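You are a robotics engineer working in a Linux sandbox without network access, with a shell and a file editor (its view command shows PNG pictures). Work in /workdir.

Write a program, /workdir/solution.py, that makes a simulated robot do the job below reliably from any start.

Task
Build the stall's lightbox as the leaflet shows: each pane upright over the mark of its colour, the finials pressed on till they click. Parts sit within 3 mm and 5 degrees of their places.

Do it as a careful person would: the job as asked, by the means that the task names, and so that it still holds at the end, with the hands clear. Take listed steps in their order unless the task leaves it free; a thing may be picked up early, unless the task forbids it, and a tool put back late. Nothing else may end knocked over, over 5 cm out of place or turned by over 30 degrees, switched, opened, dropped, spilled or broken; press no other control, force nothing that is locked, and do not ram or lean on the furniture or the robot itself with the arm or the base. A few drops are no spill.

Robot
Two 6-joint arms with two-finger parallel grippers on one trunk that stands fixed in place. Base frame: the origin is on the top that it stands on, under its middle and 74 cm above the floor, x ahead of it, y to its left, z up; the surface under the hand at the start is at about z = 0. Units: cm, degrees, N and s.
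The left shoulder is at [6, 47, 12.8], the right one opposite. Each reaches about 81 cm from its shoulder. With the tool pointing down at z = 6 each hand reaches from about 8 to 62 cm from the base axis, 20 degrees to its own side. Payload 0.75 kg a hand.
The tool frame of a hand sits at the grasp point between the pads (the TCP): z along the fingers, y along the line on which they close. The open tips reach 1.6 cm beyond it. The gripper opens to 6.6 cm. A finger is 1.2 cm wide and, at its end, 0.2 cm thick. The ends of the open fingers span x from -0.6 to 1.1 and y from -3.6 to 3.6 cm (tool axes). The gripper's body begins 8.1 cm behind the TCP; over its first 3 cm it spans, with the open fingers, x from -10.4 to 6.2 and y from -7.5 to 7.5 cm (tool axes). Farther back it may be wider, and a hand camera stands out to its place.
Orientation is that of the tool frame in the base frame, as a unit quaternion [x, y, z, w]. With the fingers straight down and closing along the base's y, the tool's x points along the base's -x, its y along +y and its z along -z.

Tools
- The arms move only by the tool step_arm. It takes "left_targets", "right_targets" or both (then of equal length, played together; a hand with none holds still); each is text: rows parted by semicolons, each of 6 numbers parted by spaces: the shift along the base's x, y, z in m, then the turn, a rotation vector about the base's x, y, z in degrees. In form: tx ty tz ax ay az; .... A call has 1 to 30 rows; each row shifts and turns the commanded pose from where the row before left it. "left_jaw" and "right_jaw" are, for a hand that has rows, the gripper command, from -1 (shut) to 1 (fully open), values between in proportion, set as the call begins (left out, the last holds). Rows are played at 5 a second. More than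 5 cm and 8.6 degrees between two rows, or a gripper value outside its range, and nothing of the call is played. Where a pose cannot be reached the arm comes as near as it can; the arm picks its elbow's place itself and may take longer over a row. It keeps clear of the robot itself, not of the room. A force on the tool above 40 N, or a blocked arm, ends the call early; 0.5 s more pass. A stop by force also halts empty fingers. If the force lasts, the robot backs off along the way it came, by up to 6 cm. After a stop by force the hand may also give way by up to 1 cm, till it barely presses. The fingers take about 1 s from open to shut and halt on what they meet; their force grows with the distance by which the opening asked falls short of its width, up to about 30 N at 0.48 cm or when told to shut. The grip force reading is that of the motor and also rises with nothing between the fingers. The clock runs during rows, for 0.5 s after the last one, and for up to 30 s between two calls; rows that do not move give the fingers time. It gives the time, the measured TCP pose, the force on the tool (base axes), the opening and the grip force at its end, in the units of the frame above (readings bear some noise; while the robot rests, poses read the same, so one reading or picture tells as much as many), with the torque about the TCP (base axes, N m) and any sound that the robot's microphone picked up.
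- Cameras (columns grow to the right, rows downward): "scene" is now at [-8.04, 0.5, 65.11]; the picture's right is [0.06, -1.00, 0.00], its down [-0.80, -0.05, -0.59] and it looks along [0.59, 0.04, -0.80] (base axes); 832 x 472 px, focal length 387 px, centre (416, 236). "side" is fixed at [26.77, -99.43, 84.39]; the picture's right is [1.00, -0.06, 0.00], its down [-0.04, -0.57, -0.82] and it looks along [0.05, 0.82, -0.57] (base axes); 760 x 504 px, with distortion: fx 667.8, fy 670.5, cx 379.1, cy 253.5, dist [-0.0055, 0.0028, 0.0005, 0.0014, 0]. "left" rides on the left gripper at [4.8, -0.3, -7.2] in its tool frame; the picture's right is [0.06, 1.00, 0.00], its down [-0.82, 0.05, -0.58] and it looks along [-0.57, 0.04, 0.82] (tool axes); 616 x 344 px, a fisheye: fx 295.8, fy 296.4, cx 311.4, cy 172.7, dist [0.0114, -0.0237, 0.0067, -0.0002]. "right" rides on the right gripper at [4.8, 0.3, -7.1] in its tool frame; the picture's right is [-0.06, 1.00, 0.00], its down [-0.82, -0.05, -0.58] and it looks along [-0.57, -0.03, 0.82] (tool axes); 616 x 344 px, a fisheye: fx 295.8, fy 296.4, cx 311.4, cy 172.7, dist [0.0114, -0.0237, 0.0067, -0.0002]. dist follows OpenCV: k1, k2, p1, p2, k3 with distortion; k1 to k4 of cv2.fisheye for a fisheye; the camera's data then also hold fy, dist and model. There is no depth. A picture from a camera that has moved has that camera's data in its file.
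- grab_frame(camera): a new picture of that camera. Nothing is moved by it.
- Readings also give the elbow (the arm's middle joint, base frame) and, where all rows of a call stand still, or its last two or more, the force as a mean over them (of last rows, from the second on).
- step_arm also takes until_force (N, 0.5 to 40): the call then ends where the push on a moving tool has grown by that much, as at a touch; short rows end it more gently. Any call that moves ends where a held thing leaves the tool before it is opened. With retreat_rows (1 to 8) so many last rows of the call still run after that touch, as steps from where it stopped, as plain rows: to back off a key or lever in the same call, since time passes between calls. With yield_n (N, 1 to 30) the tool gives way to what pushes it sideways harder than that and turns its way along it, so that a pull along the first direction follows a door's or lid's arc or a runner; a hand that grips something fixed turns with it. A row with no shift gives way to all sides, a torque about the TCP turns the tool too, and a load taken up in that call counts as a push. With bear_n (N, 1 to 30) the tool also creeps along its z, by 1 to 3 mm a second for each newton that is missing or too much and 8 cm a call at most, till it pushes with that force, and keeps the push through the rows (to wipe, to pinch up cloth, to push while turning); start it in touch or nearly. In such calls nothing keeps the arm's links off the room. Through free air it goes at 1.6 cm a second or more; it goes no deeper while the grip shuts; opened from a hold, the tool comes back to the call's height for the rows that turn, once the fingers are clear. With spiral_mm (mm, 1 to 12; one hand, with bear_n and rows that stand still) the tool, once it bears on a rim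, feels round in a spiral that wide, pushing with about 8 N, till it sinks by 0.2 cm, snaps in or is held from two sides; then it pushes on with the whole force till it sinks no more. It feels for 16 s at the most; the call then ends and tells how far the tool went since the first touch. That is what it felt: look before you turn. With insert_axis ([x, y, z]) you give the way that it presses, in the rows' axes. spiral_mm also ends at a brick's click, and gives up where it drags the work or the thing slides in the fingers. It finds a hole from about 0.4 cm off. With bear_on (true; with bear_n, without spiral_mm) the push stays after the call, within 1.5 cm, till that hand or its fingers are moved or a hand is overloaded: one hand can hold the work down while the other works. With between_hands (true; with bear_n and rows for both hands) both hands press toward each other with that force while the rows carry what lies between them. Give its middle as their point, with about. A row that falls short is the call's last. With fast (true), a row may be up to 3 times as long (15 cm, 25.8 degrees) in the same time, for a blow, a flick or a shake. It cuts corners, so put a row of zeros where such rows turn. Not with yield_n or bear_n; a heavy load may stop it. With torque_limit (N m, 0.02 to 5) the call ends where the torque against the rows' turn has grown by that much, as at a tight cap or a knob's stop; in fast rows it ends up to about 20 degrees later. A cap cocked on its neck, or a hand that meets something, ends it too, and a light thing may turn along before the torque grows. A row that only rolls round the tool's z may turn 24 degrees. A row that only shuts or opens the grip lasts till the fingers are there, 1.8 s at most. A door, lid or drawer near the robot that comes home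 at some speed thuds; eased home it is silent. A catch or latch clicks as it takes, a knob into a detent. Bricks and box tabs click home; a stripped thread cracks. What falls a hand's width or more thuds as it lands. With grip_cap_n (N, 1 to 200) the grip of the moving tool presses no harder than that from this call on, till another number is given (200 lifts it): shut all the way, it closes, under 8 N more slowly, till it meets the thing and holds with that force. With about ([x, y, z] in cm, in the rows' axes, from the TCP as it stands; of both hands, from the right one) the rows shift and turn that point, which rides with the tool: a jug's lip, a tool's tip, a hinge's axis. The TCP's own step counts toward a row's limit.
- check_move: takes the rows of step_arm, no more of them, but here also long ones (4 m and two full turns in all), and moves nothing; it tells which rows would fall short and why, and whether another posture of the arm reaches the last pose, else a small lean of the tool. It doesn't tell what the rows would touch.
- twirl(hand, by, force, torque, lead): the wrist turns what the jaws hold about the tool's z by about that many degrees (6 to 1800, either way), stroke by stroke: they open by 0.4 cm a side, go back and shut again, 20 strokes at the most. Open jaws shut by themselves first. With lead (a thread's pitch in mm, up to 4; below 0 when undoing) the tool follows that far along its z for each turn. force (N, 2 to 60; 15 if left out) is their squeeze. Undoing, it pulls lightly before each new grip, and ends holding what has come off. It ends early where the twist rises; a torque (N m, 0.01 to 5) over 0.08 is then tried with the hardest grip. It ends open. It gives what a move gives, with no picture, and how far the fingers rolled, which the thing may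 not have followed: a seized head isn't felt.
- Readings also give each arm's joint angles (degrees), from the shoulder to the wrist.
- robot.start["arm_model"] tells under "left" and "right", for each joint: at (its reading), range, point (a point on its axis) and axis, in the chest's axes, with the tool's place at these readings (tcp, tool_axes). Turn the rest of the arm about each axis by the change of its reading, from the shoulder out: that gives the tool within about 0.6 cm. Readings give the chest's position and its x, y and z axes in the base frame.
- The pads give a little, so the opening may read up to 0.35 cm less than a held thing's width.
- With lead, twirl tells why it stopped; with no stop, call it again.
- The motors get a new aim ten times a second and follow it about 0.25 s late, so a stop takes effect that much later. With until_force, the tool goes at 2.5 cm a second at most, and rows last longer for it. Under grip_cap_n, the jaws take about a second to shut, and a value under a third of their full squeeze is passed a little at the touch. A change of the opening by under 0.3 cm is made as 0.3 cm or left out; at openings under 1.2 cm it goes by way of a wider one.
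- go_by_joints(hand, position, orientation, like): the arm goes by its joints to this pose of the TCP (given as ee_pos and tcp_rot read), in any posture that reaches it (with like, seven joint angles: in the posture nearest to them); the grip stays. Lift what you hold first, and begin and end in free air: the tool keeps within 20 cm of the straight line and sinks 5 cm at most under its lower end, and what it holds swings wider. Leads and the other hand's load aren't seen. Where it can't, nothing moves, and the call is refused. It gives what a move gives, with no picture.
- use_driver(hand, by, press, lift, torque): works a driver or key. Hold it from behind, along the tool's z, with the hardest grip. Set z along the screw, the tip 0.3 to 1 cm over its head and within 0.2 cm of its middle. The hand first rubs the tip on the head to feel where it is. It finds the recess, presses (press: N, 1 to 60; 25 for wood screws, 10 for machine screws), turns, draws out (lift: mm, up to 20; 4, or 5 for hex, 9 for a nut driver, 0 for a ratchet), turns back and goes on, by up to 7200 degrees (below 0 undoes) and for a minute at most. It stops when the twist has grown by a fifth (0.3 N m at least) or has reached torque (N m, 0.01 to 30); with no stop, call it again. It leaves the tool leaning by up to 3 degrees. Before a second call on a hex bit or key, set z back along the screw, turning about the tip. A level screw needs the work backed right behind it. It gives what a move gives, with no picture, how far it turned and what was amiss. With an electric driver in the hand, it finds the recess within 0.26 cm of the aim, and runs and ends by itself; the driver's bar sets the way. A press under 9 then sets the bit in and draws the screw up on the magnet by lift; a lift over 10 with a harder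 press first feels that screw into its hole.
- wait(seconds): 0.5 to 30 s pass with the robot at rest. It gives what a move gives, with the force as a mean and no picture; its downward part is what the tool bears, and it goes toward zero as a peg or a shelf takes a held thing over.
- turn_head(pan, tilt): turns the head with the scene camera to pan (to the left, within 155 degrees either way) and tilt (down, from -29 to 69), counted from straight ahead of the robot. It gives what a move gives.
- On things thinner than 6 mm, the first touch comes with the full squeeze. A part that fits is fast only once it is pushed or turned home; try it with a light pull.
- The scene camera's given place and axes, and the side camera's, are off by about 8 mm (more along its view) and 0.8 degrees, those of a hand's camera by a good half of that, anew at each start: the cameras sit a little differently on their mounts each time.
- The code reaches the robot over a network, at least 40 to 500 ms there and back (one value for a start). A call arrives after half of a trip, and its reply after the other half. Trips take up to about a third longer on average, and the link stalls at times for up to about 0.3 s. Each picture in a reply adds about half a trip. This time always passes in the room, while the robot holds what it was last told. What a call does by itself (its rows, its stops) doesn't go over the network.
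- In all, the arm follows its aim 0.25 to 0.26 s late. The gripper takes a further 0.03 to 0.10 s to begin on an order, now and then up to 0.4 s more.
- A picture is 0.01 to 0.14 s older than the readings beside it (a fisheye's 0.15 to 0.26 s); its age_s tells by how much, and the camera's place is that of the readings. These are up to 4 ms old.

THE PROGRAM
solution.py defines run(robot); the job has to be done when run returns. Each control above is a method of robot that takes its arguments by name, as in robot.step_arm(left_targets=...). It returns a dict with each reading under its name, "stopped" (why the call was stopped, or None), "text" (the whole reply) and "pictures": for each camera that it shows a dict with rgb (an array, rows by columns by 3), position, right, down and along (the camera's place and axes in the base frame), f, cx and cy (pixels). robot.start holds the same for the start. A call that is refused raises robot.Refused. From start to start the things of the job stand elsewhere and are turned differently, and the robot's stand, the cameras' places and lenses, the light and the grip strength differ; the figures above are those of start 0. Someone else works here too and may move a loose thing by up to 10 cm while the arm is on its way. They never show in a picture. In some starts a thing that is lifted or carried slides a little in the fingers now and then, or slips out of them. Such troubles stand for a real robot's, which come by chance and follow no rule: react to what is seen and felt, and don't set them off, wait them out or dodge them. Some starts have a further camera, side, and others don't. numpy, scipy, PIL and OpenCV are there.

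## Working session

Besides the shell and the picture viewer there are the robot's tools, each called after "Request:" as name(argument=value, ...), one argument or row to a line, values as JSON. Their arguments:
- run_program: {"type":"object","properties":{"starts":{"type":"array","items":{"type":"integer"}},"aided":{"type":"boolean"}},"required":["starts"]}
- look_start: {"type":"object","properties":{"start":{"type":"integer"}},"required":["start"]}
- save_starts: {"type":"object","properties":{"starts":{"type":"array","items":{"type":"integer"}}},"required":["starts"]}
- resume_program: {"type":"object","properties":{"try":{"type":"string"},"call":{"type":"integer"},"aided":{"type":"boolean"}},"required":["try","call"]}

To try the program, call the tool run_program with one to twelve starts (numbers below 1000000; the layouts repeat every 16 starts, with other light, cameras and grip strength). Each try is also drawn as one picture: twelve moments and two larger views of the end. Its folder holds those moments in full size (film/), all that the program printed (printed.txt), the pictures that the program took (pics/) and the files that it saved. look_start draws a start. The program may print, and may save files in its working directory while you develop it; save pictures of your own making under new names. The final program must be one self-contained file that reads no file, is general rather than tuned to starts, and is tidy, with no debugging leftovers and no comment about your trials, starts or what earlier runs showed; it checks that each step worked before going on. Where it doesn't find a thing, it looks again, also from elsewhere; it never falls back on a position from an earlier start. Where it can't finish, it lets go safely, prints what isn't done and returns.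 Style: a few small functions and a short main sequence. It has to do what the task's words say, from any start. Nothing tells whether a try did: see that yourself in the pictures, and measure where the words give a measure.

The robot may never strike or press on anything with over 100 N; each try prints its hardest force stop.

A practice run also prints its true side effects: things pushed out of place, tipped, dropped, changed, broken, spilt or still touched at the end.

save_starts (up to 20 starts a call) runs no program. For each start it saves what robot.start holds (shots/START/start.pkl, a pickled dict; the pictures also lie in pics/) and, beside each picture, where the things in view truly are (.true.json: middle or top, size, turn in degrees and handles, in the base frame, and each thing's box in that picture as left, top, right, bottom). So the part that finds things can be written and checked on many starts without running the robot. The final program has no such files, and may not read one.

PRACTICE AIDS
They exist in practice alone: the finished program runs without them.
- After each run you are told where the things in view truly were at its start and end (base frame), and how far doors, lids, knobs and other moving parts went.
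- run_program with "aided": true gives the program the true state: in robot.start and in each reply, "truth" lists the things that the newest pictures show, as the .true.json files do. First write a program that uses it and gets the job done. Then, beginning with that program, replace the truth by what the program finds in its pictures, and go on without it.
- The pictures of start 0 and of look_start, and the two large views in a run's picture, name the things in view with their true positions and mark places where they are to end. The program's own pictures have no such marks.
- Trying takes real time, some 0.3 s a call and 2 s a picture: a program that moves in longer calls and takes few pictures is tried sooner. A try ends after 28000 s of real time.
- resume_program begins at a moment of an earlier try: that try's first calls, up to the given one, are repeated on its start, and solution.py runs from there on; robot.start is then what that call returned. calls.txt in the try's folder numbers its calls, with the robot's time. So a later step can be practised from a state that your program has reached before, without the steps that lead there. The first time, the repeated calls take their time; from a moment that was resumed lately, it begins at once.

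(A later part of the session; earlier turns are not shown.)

```bash
cd /workdir; ls; wc -l src/*.py; cat dev/mk.sh; cat src/h_handle.py
```

```text
__pycache__
dev
m0.png
m1.png
pics
runs
shots
solution.py
src
src_030
src_031
start0
tab.py
v.png
v2.png
   94 src/a_geom.py
  184 src/b_arm.py
   99 src/c_parts.py
  354 src/d_vision.py
  203 src/e_bench.py
  317 src/f_survey.py
  177 src/g_plan.py
  387 src/h_handle.py
  103 src/i_main.py
 1918 total
#!/bin/bash
# mk.sh [dev files...]: solution.py = sources + practice-only files
cd /workdir; cat src/*.py "$@" > solution.py; python3 -m py_compile solution.py


# ---------------------------------------------------------------- taking and placing a part

def slips(arm, part):
    """Likely moves of a held part: it can slide between the pads, and swing about the line on which they close."""
    tool = arm.tool()
    swing = np.r_[np.cross(np.radians(tool[:3, 1]), part.pose[:3, 3] - tool[:3, 3]), tool[:3, 1]]
    return np.vstack([np.c_[(tool[:3, :3] * [0.6, 0.25, 0.6]).T, np.zeros((3, 3))], 7 * swing])


def made_out(part):
    """Whether enough of a part's outline was found. Over the roof, the lower half of a finial mirrors its red."""
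    return part.support > 12 and part.fit > (0.25 if part.kind == 'finial' and part.pose[2, 3] > EAVES else 0.4)


def glance(bench, arm, part, grasp):
    """A list with a picture of the part from aside, to go with the one taken along the fingers."""
    if arm.partner.held is part:
        view = bench.overview()
        adjust([view], [bench.building()], bench.loose())
        view.spread = FIXED
        return [view]
    closing, camera = (part.pose @ grasp)[:3, 1], (arm.tool() @ arm.mount())[:3, 3]
    side = np.sign(closing @ (arm.foot()[:3, 3] + camera - 2 * part.middle))
    try:
        return [bench.look_at(cuboid(part.boxes()[0]), Z + 0.7 * side * closing, (17, 21, 25), [arm])]
    except Trouble:
        return []


def sight(bench, arm, part, aside=()):
    """Fits a part to a new picture of the hand that is to take it, and to those from aside; False if it is not made out."""
    view, others, before = bench.look(arm), bench.others(part), part.pose
    view.spread, views = FIXED, [*aside, view]
    if aside and part.kind == 'finial':
        part.pose = pin_down(views, part.kind, None, part.pose, others).pose
    search(views, part, others, slips(arm.partner, part) if arm.partner.held is part else np.diag([0.5, 0.5, 0.05, 0, 0, 3]))
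    part.spread = np.r_[0.3, 0.3, 0.1, 1, 1, 3]
    adjust(views, [part], others, (8, 4, 2))
    found, _, _, sought = trace(view, part, others, 2)
    if made_out(part) and len(found) >= 0.2 * sought:
        return True
    part.pose = before
    return False


def gripping(arm):
    """Whether the opening is that of the held part; a finial may also be held by its ends."""
    width = WIDTH[arm.held.kind] + 0.9 * arm.grip[1, 2] ** 2
    return max(width - 0.7, width / 4) < arm.gap < width + 0.5


def check_grip(bench, arm):
    if not gripping(arm):
        part, arm.held = arm.held, None
        if arm.partner.held is part:
            raise Trouble('the other hand missed the %s' % part)
        bench.lose(part, 'is not in the fingers')


def differ(A, B, distance, degrees):
    v = gap_between(A, B)
    return norm(v[:3]) > distance or norm(v[3:]) > degrees


def reach_in(arm, at, opening):
    """Moves the fingers round a part, in steps that are short enough to stop gently at what is in the way."""
    arm.at_work = True
    arm.creep(at @ shift(z=-3), opening=opening)
    for depth in (1.7, 0.6):
        arm.creep(at @ shift(z=-depth))
        if (inv(at) @ arm.tool())[2, 3] < -depth - 0.6:
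            raise Trouble('something is in the way of the fingers')
    arm.settle(at, within=0.12)


def seize(bench, arm, part, grasp):
    """Closes the fingers on a part that is loose, or held out by the other hand."""
    expected, giver = part.pose @ grasp, arm.partner
    aside = glance(bench, arm, part, grasp)
    bench.travel(arm, arm.posture(expected @ BACK), opening=OPEN)
    if not sight(bench, arm, part, aside):
        if giver.held is part:
            raise Trouble('the %s cannot be made out in the fingers' % part)
        bench.lose(part, 'is not where it was')
    if giver.held is part:
        giver.grip = inv(giver.tool()) @ part.pose
    at = part.pose @ grasp
    if differ(expected, at, 2, 20):
        raise Trouble('the %s is not quite where it seemed to be' % part)
    bench.snags.append(at)
    reach_in(arm, at, OPENING[part.kind])
    arm.jaws(0)
    # The fingers centre the part and square it to their pads.
    slip = unnudge(inv(arm.tool()) @ part.pose @ grasp) * [1, 0, 1, 0, 1, 0]
    arm.held, arm.grip, part.tries = part, nudge(slip) @ inv(grasp), 0
    check_grip(bench, arm)
    bench.snags.pop()


def lift(bench, arm):
    """Raises the held part till it is clear of what it stood on or in."""
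    start = arm.tool()
    for height in np.arange(1, 15) * 1.2:
        balls = arm.held.balls(arm.held.pose)
        if (box_distance(balls[:, :3], bench.obstacles(arm.held)).min(1) - balls[:, 3]).min() > 0.6:
            return
        arm.creep(shift(z=height) @ start, learn=0.3)


def pick(bench, arm, part, grasp):
    at = part.pose @ grasp
    bench.make_way(arm, arm.posture(np.array([at @ BACK, at, LIFT @ at])))
    seize(bench, arm, part, grasp)
    part.origin = part.pose
    arm.creep(LIFT @ arm.tool())
    lift(bench, arm)
    check_grip(bench, arm)


def carry(bench, arm, pose, *later):
    """Brings the held part to a pose, with the other arm clear of that and of the later ones."""
    postures = arm.posture(np.array([pose, *later]) @ inv(arm.grip))
    bench.make_way(arm, postures)
    bench.travel(arm, postures[0])
    check_grip(bench, arm)


def fetch(bench, plan):
    """Gets the part into the hand that is to place it."""
    first, grasp = (plan.arm.partner, plan.giver[0]) if plan.giver else (plan.arm, plan.grasp)
    if not first.held:
        pick(bench, first, plan.part, grasp)
    if plan.giver:
        carry(bench, first, plan.giver[1])
        seize(bench, plan.arm, plan.part, plan.grasp)
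        let_go(first)
        check_grip(bench, plan.arm)


class Watch:
    """The free arm's camera, looking at a joint from two sides while the other arm works on it."""

    def __init__(self, bench, plan):
        self.bench, self.part, self.arm, self.free = bench, plan.part, plan.arm, plan.arm.partner
        self.anchor, self.slipped, self.seen = None, False, []
        arm, free, entry = self.arm, self.free, plan.place.entry
        half, top = BLOCKS[self.part.kind][0][1], max(T[2, 3] + size[2] for T, size in BLOCKS[self.part.kind]) - 0.5
        foot = np.array([[x, y, 0.2] for x in (-half[0], half[0]) for y in (-half[1], half[1])])
        joint = apply(shift(z=entry) @ plan.goal, np.vstack([foot, foot + 1.5 * Z]))
        around = np.vstack([apply(shift(z=entry) @ plan.goal, foot * 0.7 + top * Z), joint[:4] * [1.3, 1.3, 0] + 4 * Z])
        target, at = joint.mean(0), shift(z=plan.early) @ plan.goal @ inv(arm.grip)
        sweep = np.vstack([bench.body(arm), bench.body(arm, arm.posture(np.array([at, at @ BACK])))])
        best = 35 if target[2] < 10 else 14
        q = bench.viewpoints(free, target, (15, 19, 24, 30), best + np.array([-12, 0, 12, 26]), 12)
        q = q[bench.room(free, q, bench.obstacles(), OPEN, balls=sweep) > 1]
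        if not len(q):
            raise Trouble('the place of the %s cannot be seen' % self.part)
        rays, boxes = (free.tool(q) @ free.mount())[:, :3, 3] - target, bench.obstacles(self.part)
        cost = (norm(rays, axis=1) / 15 + 2 / slack(q) + np.abs(np.degrees(np.arcsin(unit(rays)[:, 2])) - best) / 35
                - 3 * bench.visible(free, q, joint, boxes) - bench.visible(free, q, around, boxes))
        level = unit(rays[:, :2])
        self.postures, self.pairs = q, cost + cost[:, None] + 3 * (level @ level.T) ** 4 + cdist(q, q, 'chebyshev') / 150
        self.move_on(self.pairs.min(1) + np.abs(q - free.aim).max(1) / 300)

    def move_on(self, costs):
        """Takes the camera to the cheapest station that it can get to."""
        for k in np.argsort(costs)[:12]:
            way = self.bench.route(self.free, self.postures[k])
            if way is not None:
                self.station = k
                return self.free.follow(way, opening=OPEN)
            self.pairs[:, k] += 1
        raise Trouble('the place of the %s cannot be seen' % self.part)

    def views(self):
        bench, arm = self.bench, self.arm
        first, then = bench.look(self.free), arm.tool()
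        self.move_on(self.pairs[self.station])
        views = [first, bench.look(self.free)]
        if arm.held:
            first.carried = {arm.held: arm.tool() @ inv(then)}
        views += [] if self.part.kind == 'pane' else [bench.look(arm)]
        for view in views:
            bench.align(view)
        return views

    def measure(self):
        """Fits the part and the cameras to new pictures; False if the part is not made out."""
        self.seen = self.views()
        bench, part, views = self.bench, self.part, self.seen
        ways = slips(self.arm, part) if self.arm.held else swings(part, [0.2, 0.2, 0.6, 2, 2, 1])
        others, start = bench.others(part), part.pose
        score, near = search(views, part, others, ways / 4), part.pose
        # Close over its pin, which is of brass too, a finial would seem to have slipped.
        over_pin = part.kind == 'finial' and self.arm.held and self.anchor is not None
        part.pose = start
        self.slipped = not over_pin and search(views, part, others, ways) > score + 0.025
        if not self.slipped:
            part.pose = near
        rise, spin = 0.3 if self.slipped or self.anchor is None else 0.12, 0.5 if part.kind == 'post' else 2
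        part.spread = np.r_[0.3, 0.3, rise, 2, 2, spin]
        adjust(views, [bench.building(), part], bench.loose(), (6, 4, 2))
        return made_out(part)

    def measure_load(self):
        """Measures the grip. Unless the part has slipped, this starts from the first result, so that errors do not add up."""
        arm = self.arm
        check_grip(self.bench, arm)
        arm.grip = arm.grip if self.anchor is None else self.anchor
        if not (self.measure() or self.measure()):
            raise Trouble('the %s cannot be made out in the fingers' % self.part)
        arm.grip = inv(arm.tool()) @ arm.held.pose
        if self.slipped or self.anchor is None:
            self.anchor = arm.grip


def splay(bench, plan, views):
    """How far the two posts of a pane stand wider apart at their tops than they should."""
    posts = sorted((part for part in bench.parts if part.kind == 'post'), key=lambda post: norm(post.middle - plan.part.middle))[:2]
    leaning, rest = [copy.copy(post) for post in posts], bench.building(*posts)
    for post in leaning:
        post.spread = np.r_[0.05, 0.05, 0.02, 1, 1, 1]
        search(views, post, [rest, *leaning, *bench.loose()], np.diag([0, 0, 0, 2, 2, 0])[3:5], (0.4, 0.25, 0.15))
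    adjust(views, [rest] + leaning, bench.loose(), (6, 4, 2))
    a, b = (apply(post.pose, (TENON + POST_BODY) * Z) @ plan.goal[:3, 1] for post in leaning)
    return abs(a - b) - 2 * PITCH


def enter(bench, plan, watch):
    """Touches down lightly, a little elsewhere each time, till the part sinks into its joint."""
    arm, hover, misses = plan.arm, HOVER[plan.part.kind], 0
    mouth = shift(z=plan.place.entry) @ plan.goal
    for _ in range(16):
        watch.measure_load()
        off = gap_between(mouth, arm.held.pose)
        near = norm(off[:2]) < 0.5 and norm(off[3:5]) < (5 if plan.part.kind == 'finial' else 3.5)
        if near and off[2] < -0.35:
            return
        if differ(plan.grasp, inv(arm.grip), 1, 15):
            raise Trouble('the %s has shifted in the fingers' % plan.part)
        if off[2] < (0.2 if near else hover - 0.8):
            arm.creep(shift(z=(0.4 if near else hover - 0.5) - off[2]) @ arm.tool(), learn=0)
        if not near or off[2] > 1:
            arm.settle(shift(z=hover - 0.6) @ mouth @ inv(arm.grip), arm.grip, 0.15)
            arm.creep(shift(z=0.5) @ mouth @ inv(arm.grip))
            continue
        aside = 0.05 * np.sqrt(max(misses - 1, 0)) * np.array([np.cos(2.4 * misses), np.sin(2.4 * misses)])
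        over = shift(*aside, 0.25) @ mouth @ inv(arm.grip)
        arm.settle(over, arm.grip)
        arm.creep(shift(z=-0.95) @ over, learn=0)
        if arm.tool()[2, 3] > over[2, 3] - 0.5:
            arm.creep(shift(z=0.7) @ arm.tool(), learn=0)
        elif plan.part.kind == 'finial':
            return
        misses += 1
    raise Trouble('the %s does not go in' % plan.part)


def slide(plan, start, end):
    """Moves a part that is in its joint from one height over its goal to another, in short steps; returns where it got to."""
    for height in np.linspace(start, end, int(abs(end - start) / 1.1) + 2)[1:]:
        plan.arm.creep(shift(z=height) @ plan.goal @ inv(plan.arm.grip), learn=0.5 * (height > 0))
        reached = plan.part.pose[2, 3] - plan.goal[2, 3]
        if reached > height + 1.2:
            break
    return reached


def insert(bench, plan, watch):
    """Gets the part into its joint and down it; a pane that spreads its posts has missed a groove."""
    kind, entry = plan.part.kind, plan.place.entry
    for _ in range(4):
        enter(bench, plan, watch)
        height = slide(plan, entry - 0.7, 5) if kind == 'pane' else entry - 0.7
        if kind != 'pane' or splay(bench, plan, watch.views()) < 0.58:
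            height = slide(plan, height, plan.early or (0.1 if kind == 'finial' else -0.3))
            if height < plan.early + (0.9 if kind == 'pane' else 0.55):
                return
        slide(plan, height, entry + HOVER[kind])
    raise Trouble('the %s does not go down' % plan.part)


def bear_down(arm):
    """Pushes down harder and harder, keeping the tool over its spot; True if something clicks."""
    bias, spot, clicks = arm.bias, arm.tool(), arm.clicks
    with contextlib.suppress(Trouble):
        for _ in range(24):
            sunk = spot[2, 3] - arm.tool()[2, 3]
            if arm.clicks != clicks or arm.force[2] > 33 or sunk > 1.3:
                break
            arm.creep(shift(z=-sunk - 0.55) @ spot, learn=0.8)
    arm.bias = bias
    return arm.clicks > clicks


def press(bench, part):
    """Sets the nearly shut fingertips astride the point of a finial on its pin, and presses."""
    grasp, cost = ASTRIDE
    pose, at = part.pose, part.pose @ grasp
    costs = [cost + rate(bench, arm, part, [at, shift(z=-0.5) @ at, at @ BACK], (STRADDLE, STRADDLE, OPEN))
             + bench.random.uniform(0, 0.5, len(at)) for arm in bench.arms]
    k, g = np.unravel_index(np.argmin(costs), np.shape(costs))
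    arm = bench.arms[k]
    bench.make_way(arm, arm.posture(np.array([at[g], at[g] @ BACK])))
    bench.travel(arm, arm.posture(at[g] @ BACK), opening=OPEN)
    sight(bench, arm, part)
    at, part.pose = shift(*apply(part.pose, 2.3 * Z) - apply(pose, 2.3 * Z)) @ at[g], pose
    arm.at_work = True
    arm.creep(shift(z=1.8) @ at, opening=STRADDLE)
    arm.settle(shift(z=0.6) @ at)
    arm.creep(at, learn=0)
    bear_down(arm)
    let_go(arm)


def let_go(arm):
    """Eases off, opens the fingers a little and draws the hand back."""
    arm.held, arm.at_work, opening = None, False, min(OPEN, arm.gap + LET_GO)
    for _ in range(3):
        with contextlib.suppress(Trouble):
            arm.creep(arm.tool(), learn=0)
            arm.jaws(opening)
            break
    with contextlib.suppress(Trouble):
        arm.creep(arm.tool() @ BACK, learn=0)


def put_down(bench, arm, goal):
    part = arm.held
    carry(bench, arm, LIFT @ goal, goal)
    arm.creep(shift(z=0.7) @ goal @ inv(arm.grip))
    arm.creep(shift(z=-0.2) @ goal @ inv(arm.grip), learn=0)
    let_go(arm)
    part.pose = goal


def sits(plan):
    """Whether the part, as last seen, is in its place. A pane's grooves keep it there along its width."""
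    off = unnudge(inv(plan.goal) @ plan.part.pose) * [1, plan.part.kind != 'pane', 1, 1, 1, 1]
    distance, degrees = (0.75, 12) if plan.part.kind == 'finial' else (0.5, 4.5)
    return norm(off[:2]) < distance and off[2] < (0.65 if plan.part.kind == 'roof' else 0.45) and norm(off[3:5]) < degrees


def arrival(bench, plan):
    """The pose over its joint to which the part is carried: with room for a slip, where the arm's reach allows."""
    poses = np.array([shift(z=plan.place.entry + HOVER[plan.part.kind] + more) @ plan.goal for more in (1.5, 0.7, 0)])
    at = poses @ inv(plan.arm.grip)
    costs = rate(bench, plan.arm, plan.part, [at, at[[2, 2, 2]]], [plan.arm.gap])
    return poses[np.argmax(np.isfinite(costs) | [False, False, True])]


def fasten(plan, watch):
    """Presses a finial home as it is held. Without a click, it must at least be seen to be on its pin."""
    if not bear_down(plan.arm):
        plan.arm.creep(plan.arm.tool(), learn=0)
        watch.measure_load()
        if not sits(plan):
            raise Trouble('the finial is not on its pin')


def release(bench, plan, watch):
    """Lets a part go in its joint, and looks whether it sits there."""
    part = plan.part
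    let_go(plan.arm)
    part.pose = plan.goal
    if not (watch.measure() or watch.measure()):
        bench.lose(part, 'is not in its place')
    if not sits(plan):
        raise Trouble('the %s does not sit right' % part)
    if part.kind == 'post' and grooved(watch.seen, part, bench.others(part))[:2].min() < 0:
        part.examined = False
        raise Trouble('the grooves of the post face the wrong way')


def put_in(bench, plan):
    """Brings the held part into its place, and makes sure that it sits there."""
    part, clicks = plan.part, bench.clicks()
    part.tries += 1
    carry(bench, plan.arm, arrival(bench, plan), plan.goal)
    watch = Watch(bench, plan)
    insert(bench, plan, watch)
    if part.kind == 'finial':
        fasten(plan, watch)
    release(bench, plan, watch)
    part.pose, part.placed, part.clicked = plan.goal, True, bench.clicks() > clicks
```

```bash
cd /workdir; cat src/i_main.py; cat src/g_plan.py
```

```text
# ---------------------------------------------------------------- the job

def get_bearings(bench):
    """Finds the plinth, calibrates both arms on it, and returns the colours of its marks."""
    for arm in bench.arms:
        arm.follow([bench.rest_posture(arm)])
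    for pan, tilt in ((0, 55), (15, 50), (-15, 60), (0, 45)):
        bench.robot.turn_head(pan=pan, tilt=tilt)
        if find_plinth(bench):
            break
    else:
        raise Trouble('the plinth cannot be found')
    views = []
    for arm in bench.arms:
        views += calibrate_on_plinth(bench, arm)
        bench.park(arm)
    return read_marks(views)


def leaflet(marks):
    """The steps in their order; the places of one step may be filled in any order."""
    far_first = CORNERS[[1, 2, 0, 3]]
    on_pin = shift(z=TENON + POST_BODY + ROOF_PLATE)
    panes = [Place('pane', colour, Q @ shift(PITCH, 0, PLINTH_TOP), POST_BODY) for Q, colour in zip(QUARTERS, marks)]
    return ([[Place('candle', None, shift(z=PLINTH_TOP), 0.8)]]
            + [[Place('post', None, corner, TENON)] for corner in far_first]
            + [panes, [Place('roof', None, shift(z=EAVES), PIN)]]
            + [[Place('finial', None, on_pin @ corner, PIN - ROOF_PLATE)] for corner in far_first])


def recover(bench, trouble):
    """Gets the hands clear of things after a setback; a part that is still held stays in its hand."""
    print('Setback: %s.' % trouble)
    for arm in bench.arms:
        with contextlib.suppress(Trouble):
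            if arm.held:
                arm.jaws(0)
                check_grip(bench, arm)
        with contextlib.suppress(Trouble):
            if arm.held and not arm.partner.held:
                lift(bench, arm)
            elif arm.at_work:
                let_go(arm)


def fill(bench, places):
    """Brings parts into these places, and tries again after each setback."""
    for _ in range(11 + 3 * len(places)):
        try:
            take_stock(bench)
            plan = choose(bench, places)
            fetch(bench, plan)
            if plan.place is None:
                put_down(bench, plan.arm, plan.goal)
                continue
            put_in(bench, plan)
            places = [place for place in places if place is not plan.place]
            if not places:
                return
        except Trouble as trouble:
            recover(bench, trouble)
    raise Trouble('a %s could not be put in' % places[0].kind)


def press_home(bench):
    """Presses finials from above till as many clicks have held; those that were not heard to click come first."""
    finials = [part for part in bench.parts if part.kind == 'finial']
    for part in 3 * [part for part in finials if not part.clicked] + 2 * finials:
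        if bench.clicks() >= len(finials):
            return
        try:
            press(bench, part)
        except Trouble as trouble:
            recover(bench, trouble)
    if bench.clicks() < len(finials):
        raise Trouble('a finial does not click')


def stand_back(bench):
    """Puts back what a hand still holds, and parks both arms."""
    for arm in bench.arms:
        with contextlib.suppress(Trouble):
            if arm.held:
                put_down(bench, arm, arm.held.origin)
    for arm in bench.arms:
        with contextlib.suppress(Trouble):
            bench.park(arm)


def run(robot):
    bench = Bench(robot)
    try:
        for places in leaflet(get_bearings(bench)):
            fill(bench, places)
        press_home(bench)
        print('The lightbox is built.')
    except Trouble as trouble:
        done = collections.Counter(part.kind for part in bench.parts if part.placed)
        todo = collections.Counter(kind for kind, _, count in KIT for _ in range(count)) - done
        print('Gave up: %s.' % trouble, *['Not in place: %d x %s.' % (count, kind) for kind, count in todo.items()])
    stand_back(bench)


# ---------------------------------------------------------------- choosing a hand and a grasp

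def grasps(points, azimuths, tilts, depth, cost, skews=(0,)):
    """Tool poses in a part's frame that pinch it at these points, and what it costs to place it so.

    A skewed grasp serves only to move a part that lies in a tight spot.
    """
    rows = list(itertools.product(points, skews, azimuths, tilts))
    return (np.array([shift(*p) @ turn(0, s) @ turn(2, a) @ turn(1, t) @ DOWN @ shift(-PAD, 0, -depth) for p, s, a, t in rows]),
            np.array([np.inf if s else cost(p, abs(t)) for p, s, _, t in rows]))


def up_to(limit):
    return range(-limit, limit + 1, 10)


ROUND = range(0, 360, 20)
GRASPS = {
    'candle': grasps([(0, 0, 3)], ROUND, up_to(70), 0.3, lambda p, t: t / 40),
    'post': grasps([(0, 0, z) for z in (5, 7, 9, 11, 13)], range(0, 360, 90), up_to(90), 0.3, lambda p, t: p[2] / 8 + t / 80),
    'pane': grasps([(0, y, z) for y in (-3.2, -1.6, 0, 1.6, 3.2) for z in (8.5, 10, 11.3)], (90, 270), up_to(80), 0.2,
                   lambda p, t: abs(p[1]) / 5 + t / 60 + ((p[2] - 8.5) / 2.5) ** 2),
    'roof': grasps([(0, 0, 4.3)], ROUND, up_to(40), 0.6, lambda p, t: t / 20),
    'finial': grasps([(0, 0, 1.2)], (0, 180), up_to(140), 1.1, lambda p, t: abs(t - 50) / 40 + max(t - 90, 0), (0, -25, 25, 90)),
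}
ASTRIDE, STRADDLE = grasps([(0, 0, 2.3)], ROUND, up_to(30), 1.65, lambda p, t: t / 15), 0.8
# For each kind: the opening to reach for it, the turns that leave it the same,
# and how far over its joint it arrives.
OPENING = {'candle': 6.2, 'post': 3.4, 'pane': 2.2, 'roof': 4.6, 'finial': 3.2}
SYMMETRY = {'candle': ROUND, 'post': (0,), 'pane': (0, 180), 'roof': range(0, 360, 90), 'finial': ROUND}
HOVER = {'candle': 1.5, 'post': 1.5, 'pane': PIN + 1, 'roof': 1.5, 'finial': 1.5}
BACK, LIFT, LET_GO = shift(z=-6), shift(z=3.5), 1.4
DETOUR = 1.5

# A place for a part: `entry` is how far over it the part first meets what takes it.
Place = collections.namedtuple('Place', 'kind colour pose entry')
# `early` is how far over the goal a pane is let go, to slide down its grooves. Without a place, the
# part is only set down at the goal. With `giver`, a grasp and a pose, the other hand brings it first.
Plan = collections.namedtuple('Plan', 'cost arm part grasp place goal early giver', defaults=(0, None))
NO_PLAN = Plan(np.inf, *[None] * 5)


def rate(bench, arm, part, stations, gaps):
    """The cost of each row of tool poses that one arm is to pass through; infinite where it cannot."""
    q = arm.posture(np.stack(stations, 1))
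    spare = slack(q).min(1)
    cost = np.where((spare > 2.5) & (np.abs(np.diff(q, axis=1)).max((1, 2)) < 45), 4 / spare, np.inf)
    boxes, tightest = bench.obstacles(part), np.full(len(q), 9.0)
    for k, gap in enumerate(gaps):
        good = np.flatnonzero(np.isfinite(cost))
        if len(good):
            floor, room = (bench.room(arm, q[good, k], some, gap, margin=0.6) for some in (FLOOR, boxes[len(FLOOR):]))
            cost[good[(room <= 0) | (floor < -0.1)]] = np.inf
            tightest[good] = np.minimum(tightest[good], np.abs(room))
    return cost + 1 / (tightest + 0.4)


def rate_picks(bench, arm, part, poses, grasp):
    """The cost of each grasp with which the arm may take the part at each of these poses: (poses, grasps).

    A grasp costs more for being like one that has failed.
    """
    clear = (box_distance(apply(grasp, HAND_BALLS[:, :3]), BLOCKS[part.kind]).min(2) - HAND_BALLS[:, 3]).min(1) > 0.5
    at = (np.array(poses)[:, None] @ grasp).reshape(-1, 4, 4)
    cost = rate(bench, arm, part, [at, at @ BACK, LIFT @ at], (OPENING[part.kind], OPEN, WIDTH[part.kind]))
    for snag in bench.snags:
        alike = (at[:, :3, 1] @ snag[:3, 1]) ** 8 * np.maximum(at[:, :3, 2] @ snag[:3, 2], 0) ** 4
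        cost += DETOUR * alike * (norm(at[:, :3, 3] - snag[:3, 3], axis=1) < 3)
    return np.where(clear, cost.reshape(len(poses), -1), np.inf)


def holds(bench, arm, part):
    """The grasps with which the arm has the part or may take it, and what each costs."""
    if arm.held:
        return inv(arm.grip)[None], np.zeros(1)
    grasp, cost = GRASPS[part.kind]
    return grasp, rate_picks(bench, arm, part, [part.pose], grasp)[0] + np.isinf(cost) + (np.inf if arm.partner.held else 0)


def placings(bench, arm, part, places, grasp, cost):
    """For each grasp, the best plan to bring the part, held so, into one of the places."""
    width, options, costs = WIDTH[part.kind], [], []
    for place in places:
        for spin, early in itertools.product(SYMMETRY[part.kind], (0, 1, 2, 3) if part.kind == 'pane' else (0,)):
            at = place.pose @ turn(2, spin) @ grasp
            heights = (place.entry + HOVER[part.kind], early, (place.entry + early) / 2)
            costs.append(cost + early / 2 + rate(bench, arm, part, [shift(z=z) @ at for z in heights] + [shift(z=early) @ at @ BACK],
                                                 (width, width + LET_GO, width, width + LET_GO)))
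            options.append((place, place.pose @ turn(2, spin), early))
    return [Plan(c.min(), arm, part, G, *options[c.argmin()]) for G, c in zip(grasp, np.transpose(costs))]


def handover(bench, part, grasp, pick_costs, endings):
    """The best plan in which one hand takes the part and passes it to the hand that places it."""
    taker, balls = endings[0].arm, hand_balls(OPENING[part.kind])
    giver, middle = taker.partner, BLOCKS[part.kind][0][0]
    meetings = np.array([shift(x, y, z) @ turn(2, yaw) @ turn(0, lean) @ inv(middle) for x in (-16, -8) for y in (-12, 0, 12)
                         for z in (20, 28) for yaw in range(0, 360, 30) for lean in (-40, 0, 40)])
    meetings = meetings[box_distance(apply(meetings, part.balls(np.eye(4))[:, :3]), bench.obstacles(part)).min((1, 2)) > 4]
    pairs = []
    for ending in sorted(endings, key=lambda plan: plan.cost)[:30]:
        for k in np.argsort(pick_costs)[:150]:
            apart = (cdist(apply(grasp[k], balls[:, :3]), apply(ending.grasp, balls[:, :3])) - balls[:, 3] - balls[:, 3:]).min()
            if apart > 1 and np.isfinite(ending.cost + pick_costs[k]):
                pairs.append((ending.cost + pick_costs[k] + 1 / apart, k, ending))
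    best = NO_PLAN
    for cost, k, ending in sorted(pairs, key=lambda pair: pair[0])[:25]:
        hands = ((giver, meetings @ grasp[k]), (taker, meetings @ ending.grasp))
        total = cost + DETOUR + sum(rate(bench, arm, part, [at, at @ BACK], (OPEN, OPEN)) - 0.3 for arm, at in hands)
        for m in np.argsort(total)[:5]:
            q = [arm.posture(np.array([at[m], at[m] @ BACK])) for arm, at in hands]
            if total[m] < best.cost and bench.apart(giver, *q, OPENING[part.kind]) > 0.8:
                best = ending._replace(cost=total[m], part=part, giver=(grasp[k], meetings[m]))
    return best


def set_down(bench, part, starts, endings):
    """The best plan to set the part down on a free spot from which it can be placed."""
    upright = part.origin[2, 2] > 0.7 and part.kind not in HOLDERS
    level = shift(z=BOARD_TOP) @ (np.eye(4) if upright else lying(part.kind))
    spots = np.array([shift(x, y) @ turn(2, yaw) @ level for x in (-13, -6, 1) for y in range(-24, 25, 6) for yaw in range(0, 360, 30)])
    balls = part.balls(np.eye(4))
    room = box_distance(apply(spots, balls[:, :3]), bench.obstacles(part)[len(FLOOR):]).min(2) - balls[:, 3]
    spots, best = spots[room.min(1) > 2.5], NO_PLAN

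    def costs_there(arm, grasp, cost):
        """The cheapest of these grasps that come from above at the spots, and what they cost at each."""
        cost = np.where((level @ grasp)[:, 2, 2] < -0.4, cost, np.inf)
        few = np.argsort(cost)[:max(1, min(12, np.isfinite(cost).sum()))]
        return grasp[few], cost[few] + rate_picks(bench, arm, part, spots, grasp[few])

    if len(spots):
        onward = np.min([costs_there(arm, GRASPS[part.kind][0], [plan.cost for plan in endings[arm]])[1].min(1) for arm in bench.arms], axis=0)
        for arm in bench.arms:
            grasp, cost = costs_there(arm, *starts[arm])
            total = cost + onward[:, None] + DETOUR
            s, g = np.unravel_index(total.argmin(), total.shape)
            if total[s, g] < best.cost:
                best = Plan(total[s, g], arm, part, grasp[g], None, spots[s])
    return best


def next_parts(bench, places):
    """The parts that may go next: one that is in a hand or stands in the way at a place, or else any that fits."""
    fitting = [part for part in bench.loose() if any((place.kind, place.colour) == (part.kind, part.colour) for place in places)]
    astray = [part for part in fitting if norm(part.middle[:2]) < 10 and part.middle[2] > PLINTH_TOP]
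    return [arm.held for arm in bench.arms if arm.held] or astray or fitting


def choose(bench, places):
    """The best plan that takes a part to one of these places, or nearer to it."""
    options, cases, known = [NO_PLAN], [], {}
    for part in next_parts(bench, places):
        own = [place for place in places if place.colour == part.colour]
        if part.colour not in known:
            known[part.colour] = {arm: placings(bench, arm, part, own, *GRASPS[part.kind]) for arm in bench.arms}
        starts, endings = {arm: holds(bench, arm, part) for arm in bench.arms}, known[part.colour]
        cases.append((part, starts, endings))
        for arm, (grasp, cost) in starts.items():
            plans = placings(bench, arm, part, own, grasp, cost) if arm.held else endings[arm]
            # A grip with which the part has failed to go in is less and less worth keeping.
            doubt = DETOUR * max(part.tries - 1, 0) ** 2 * bool(arm.held)
            options += [plan._replace(cost=plan.cost + extra + doubt, part=part) for plan, extra in zip(plans, cost)]
    for part, starts, endings in cases:
        if min(plan.cost for plan in options) > min(plan.cost for arm in bench.arms for plan in endings[arm]) + DETOUR + 1:
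            if part.kind in HOLDERS:
                options += [handover(bench, part, *starts[arm.partner], endings[arm]) for arm in bench.arms]
            if part.kind not in HOLDERS or part.kind == 'post' and np.isinf([plan.cost for plan in options]).all():
                options.append(set_down(bench, part, starts, endings))
    best = min(options, key=lambda plan: plan.cost)
    if not np.isfinite(best.cost):
        if not any(arm.held for arm in bench.arms):
            bench.lose(cases[0][0], 'cannot be taken')
        raise Trouble('no hand can bring the %s to its place' % cases[0][0])
    return best
```

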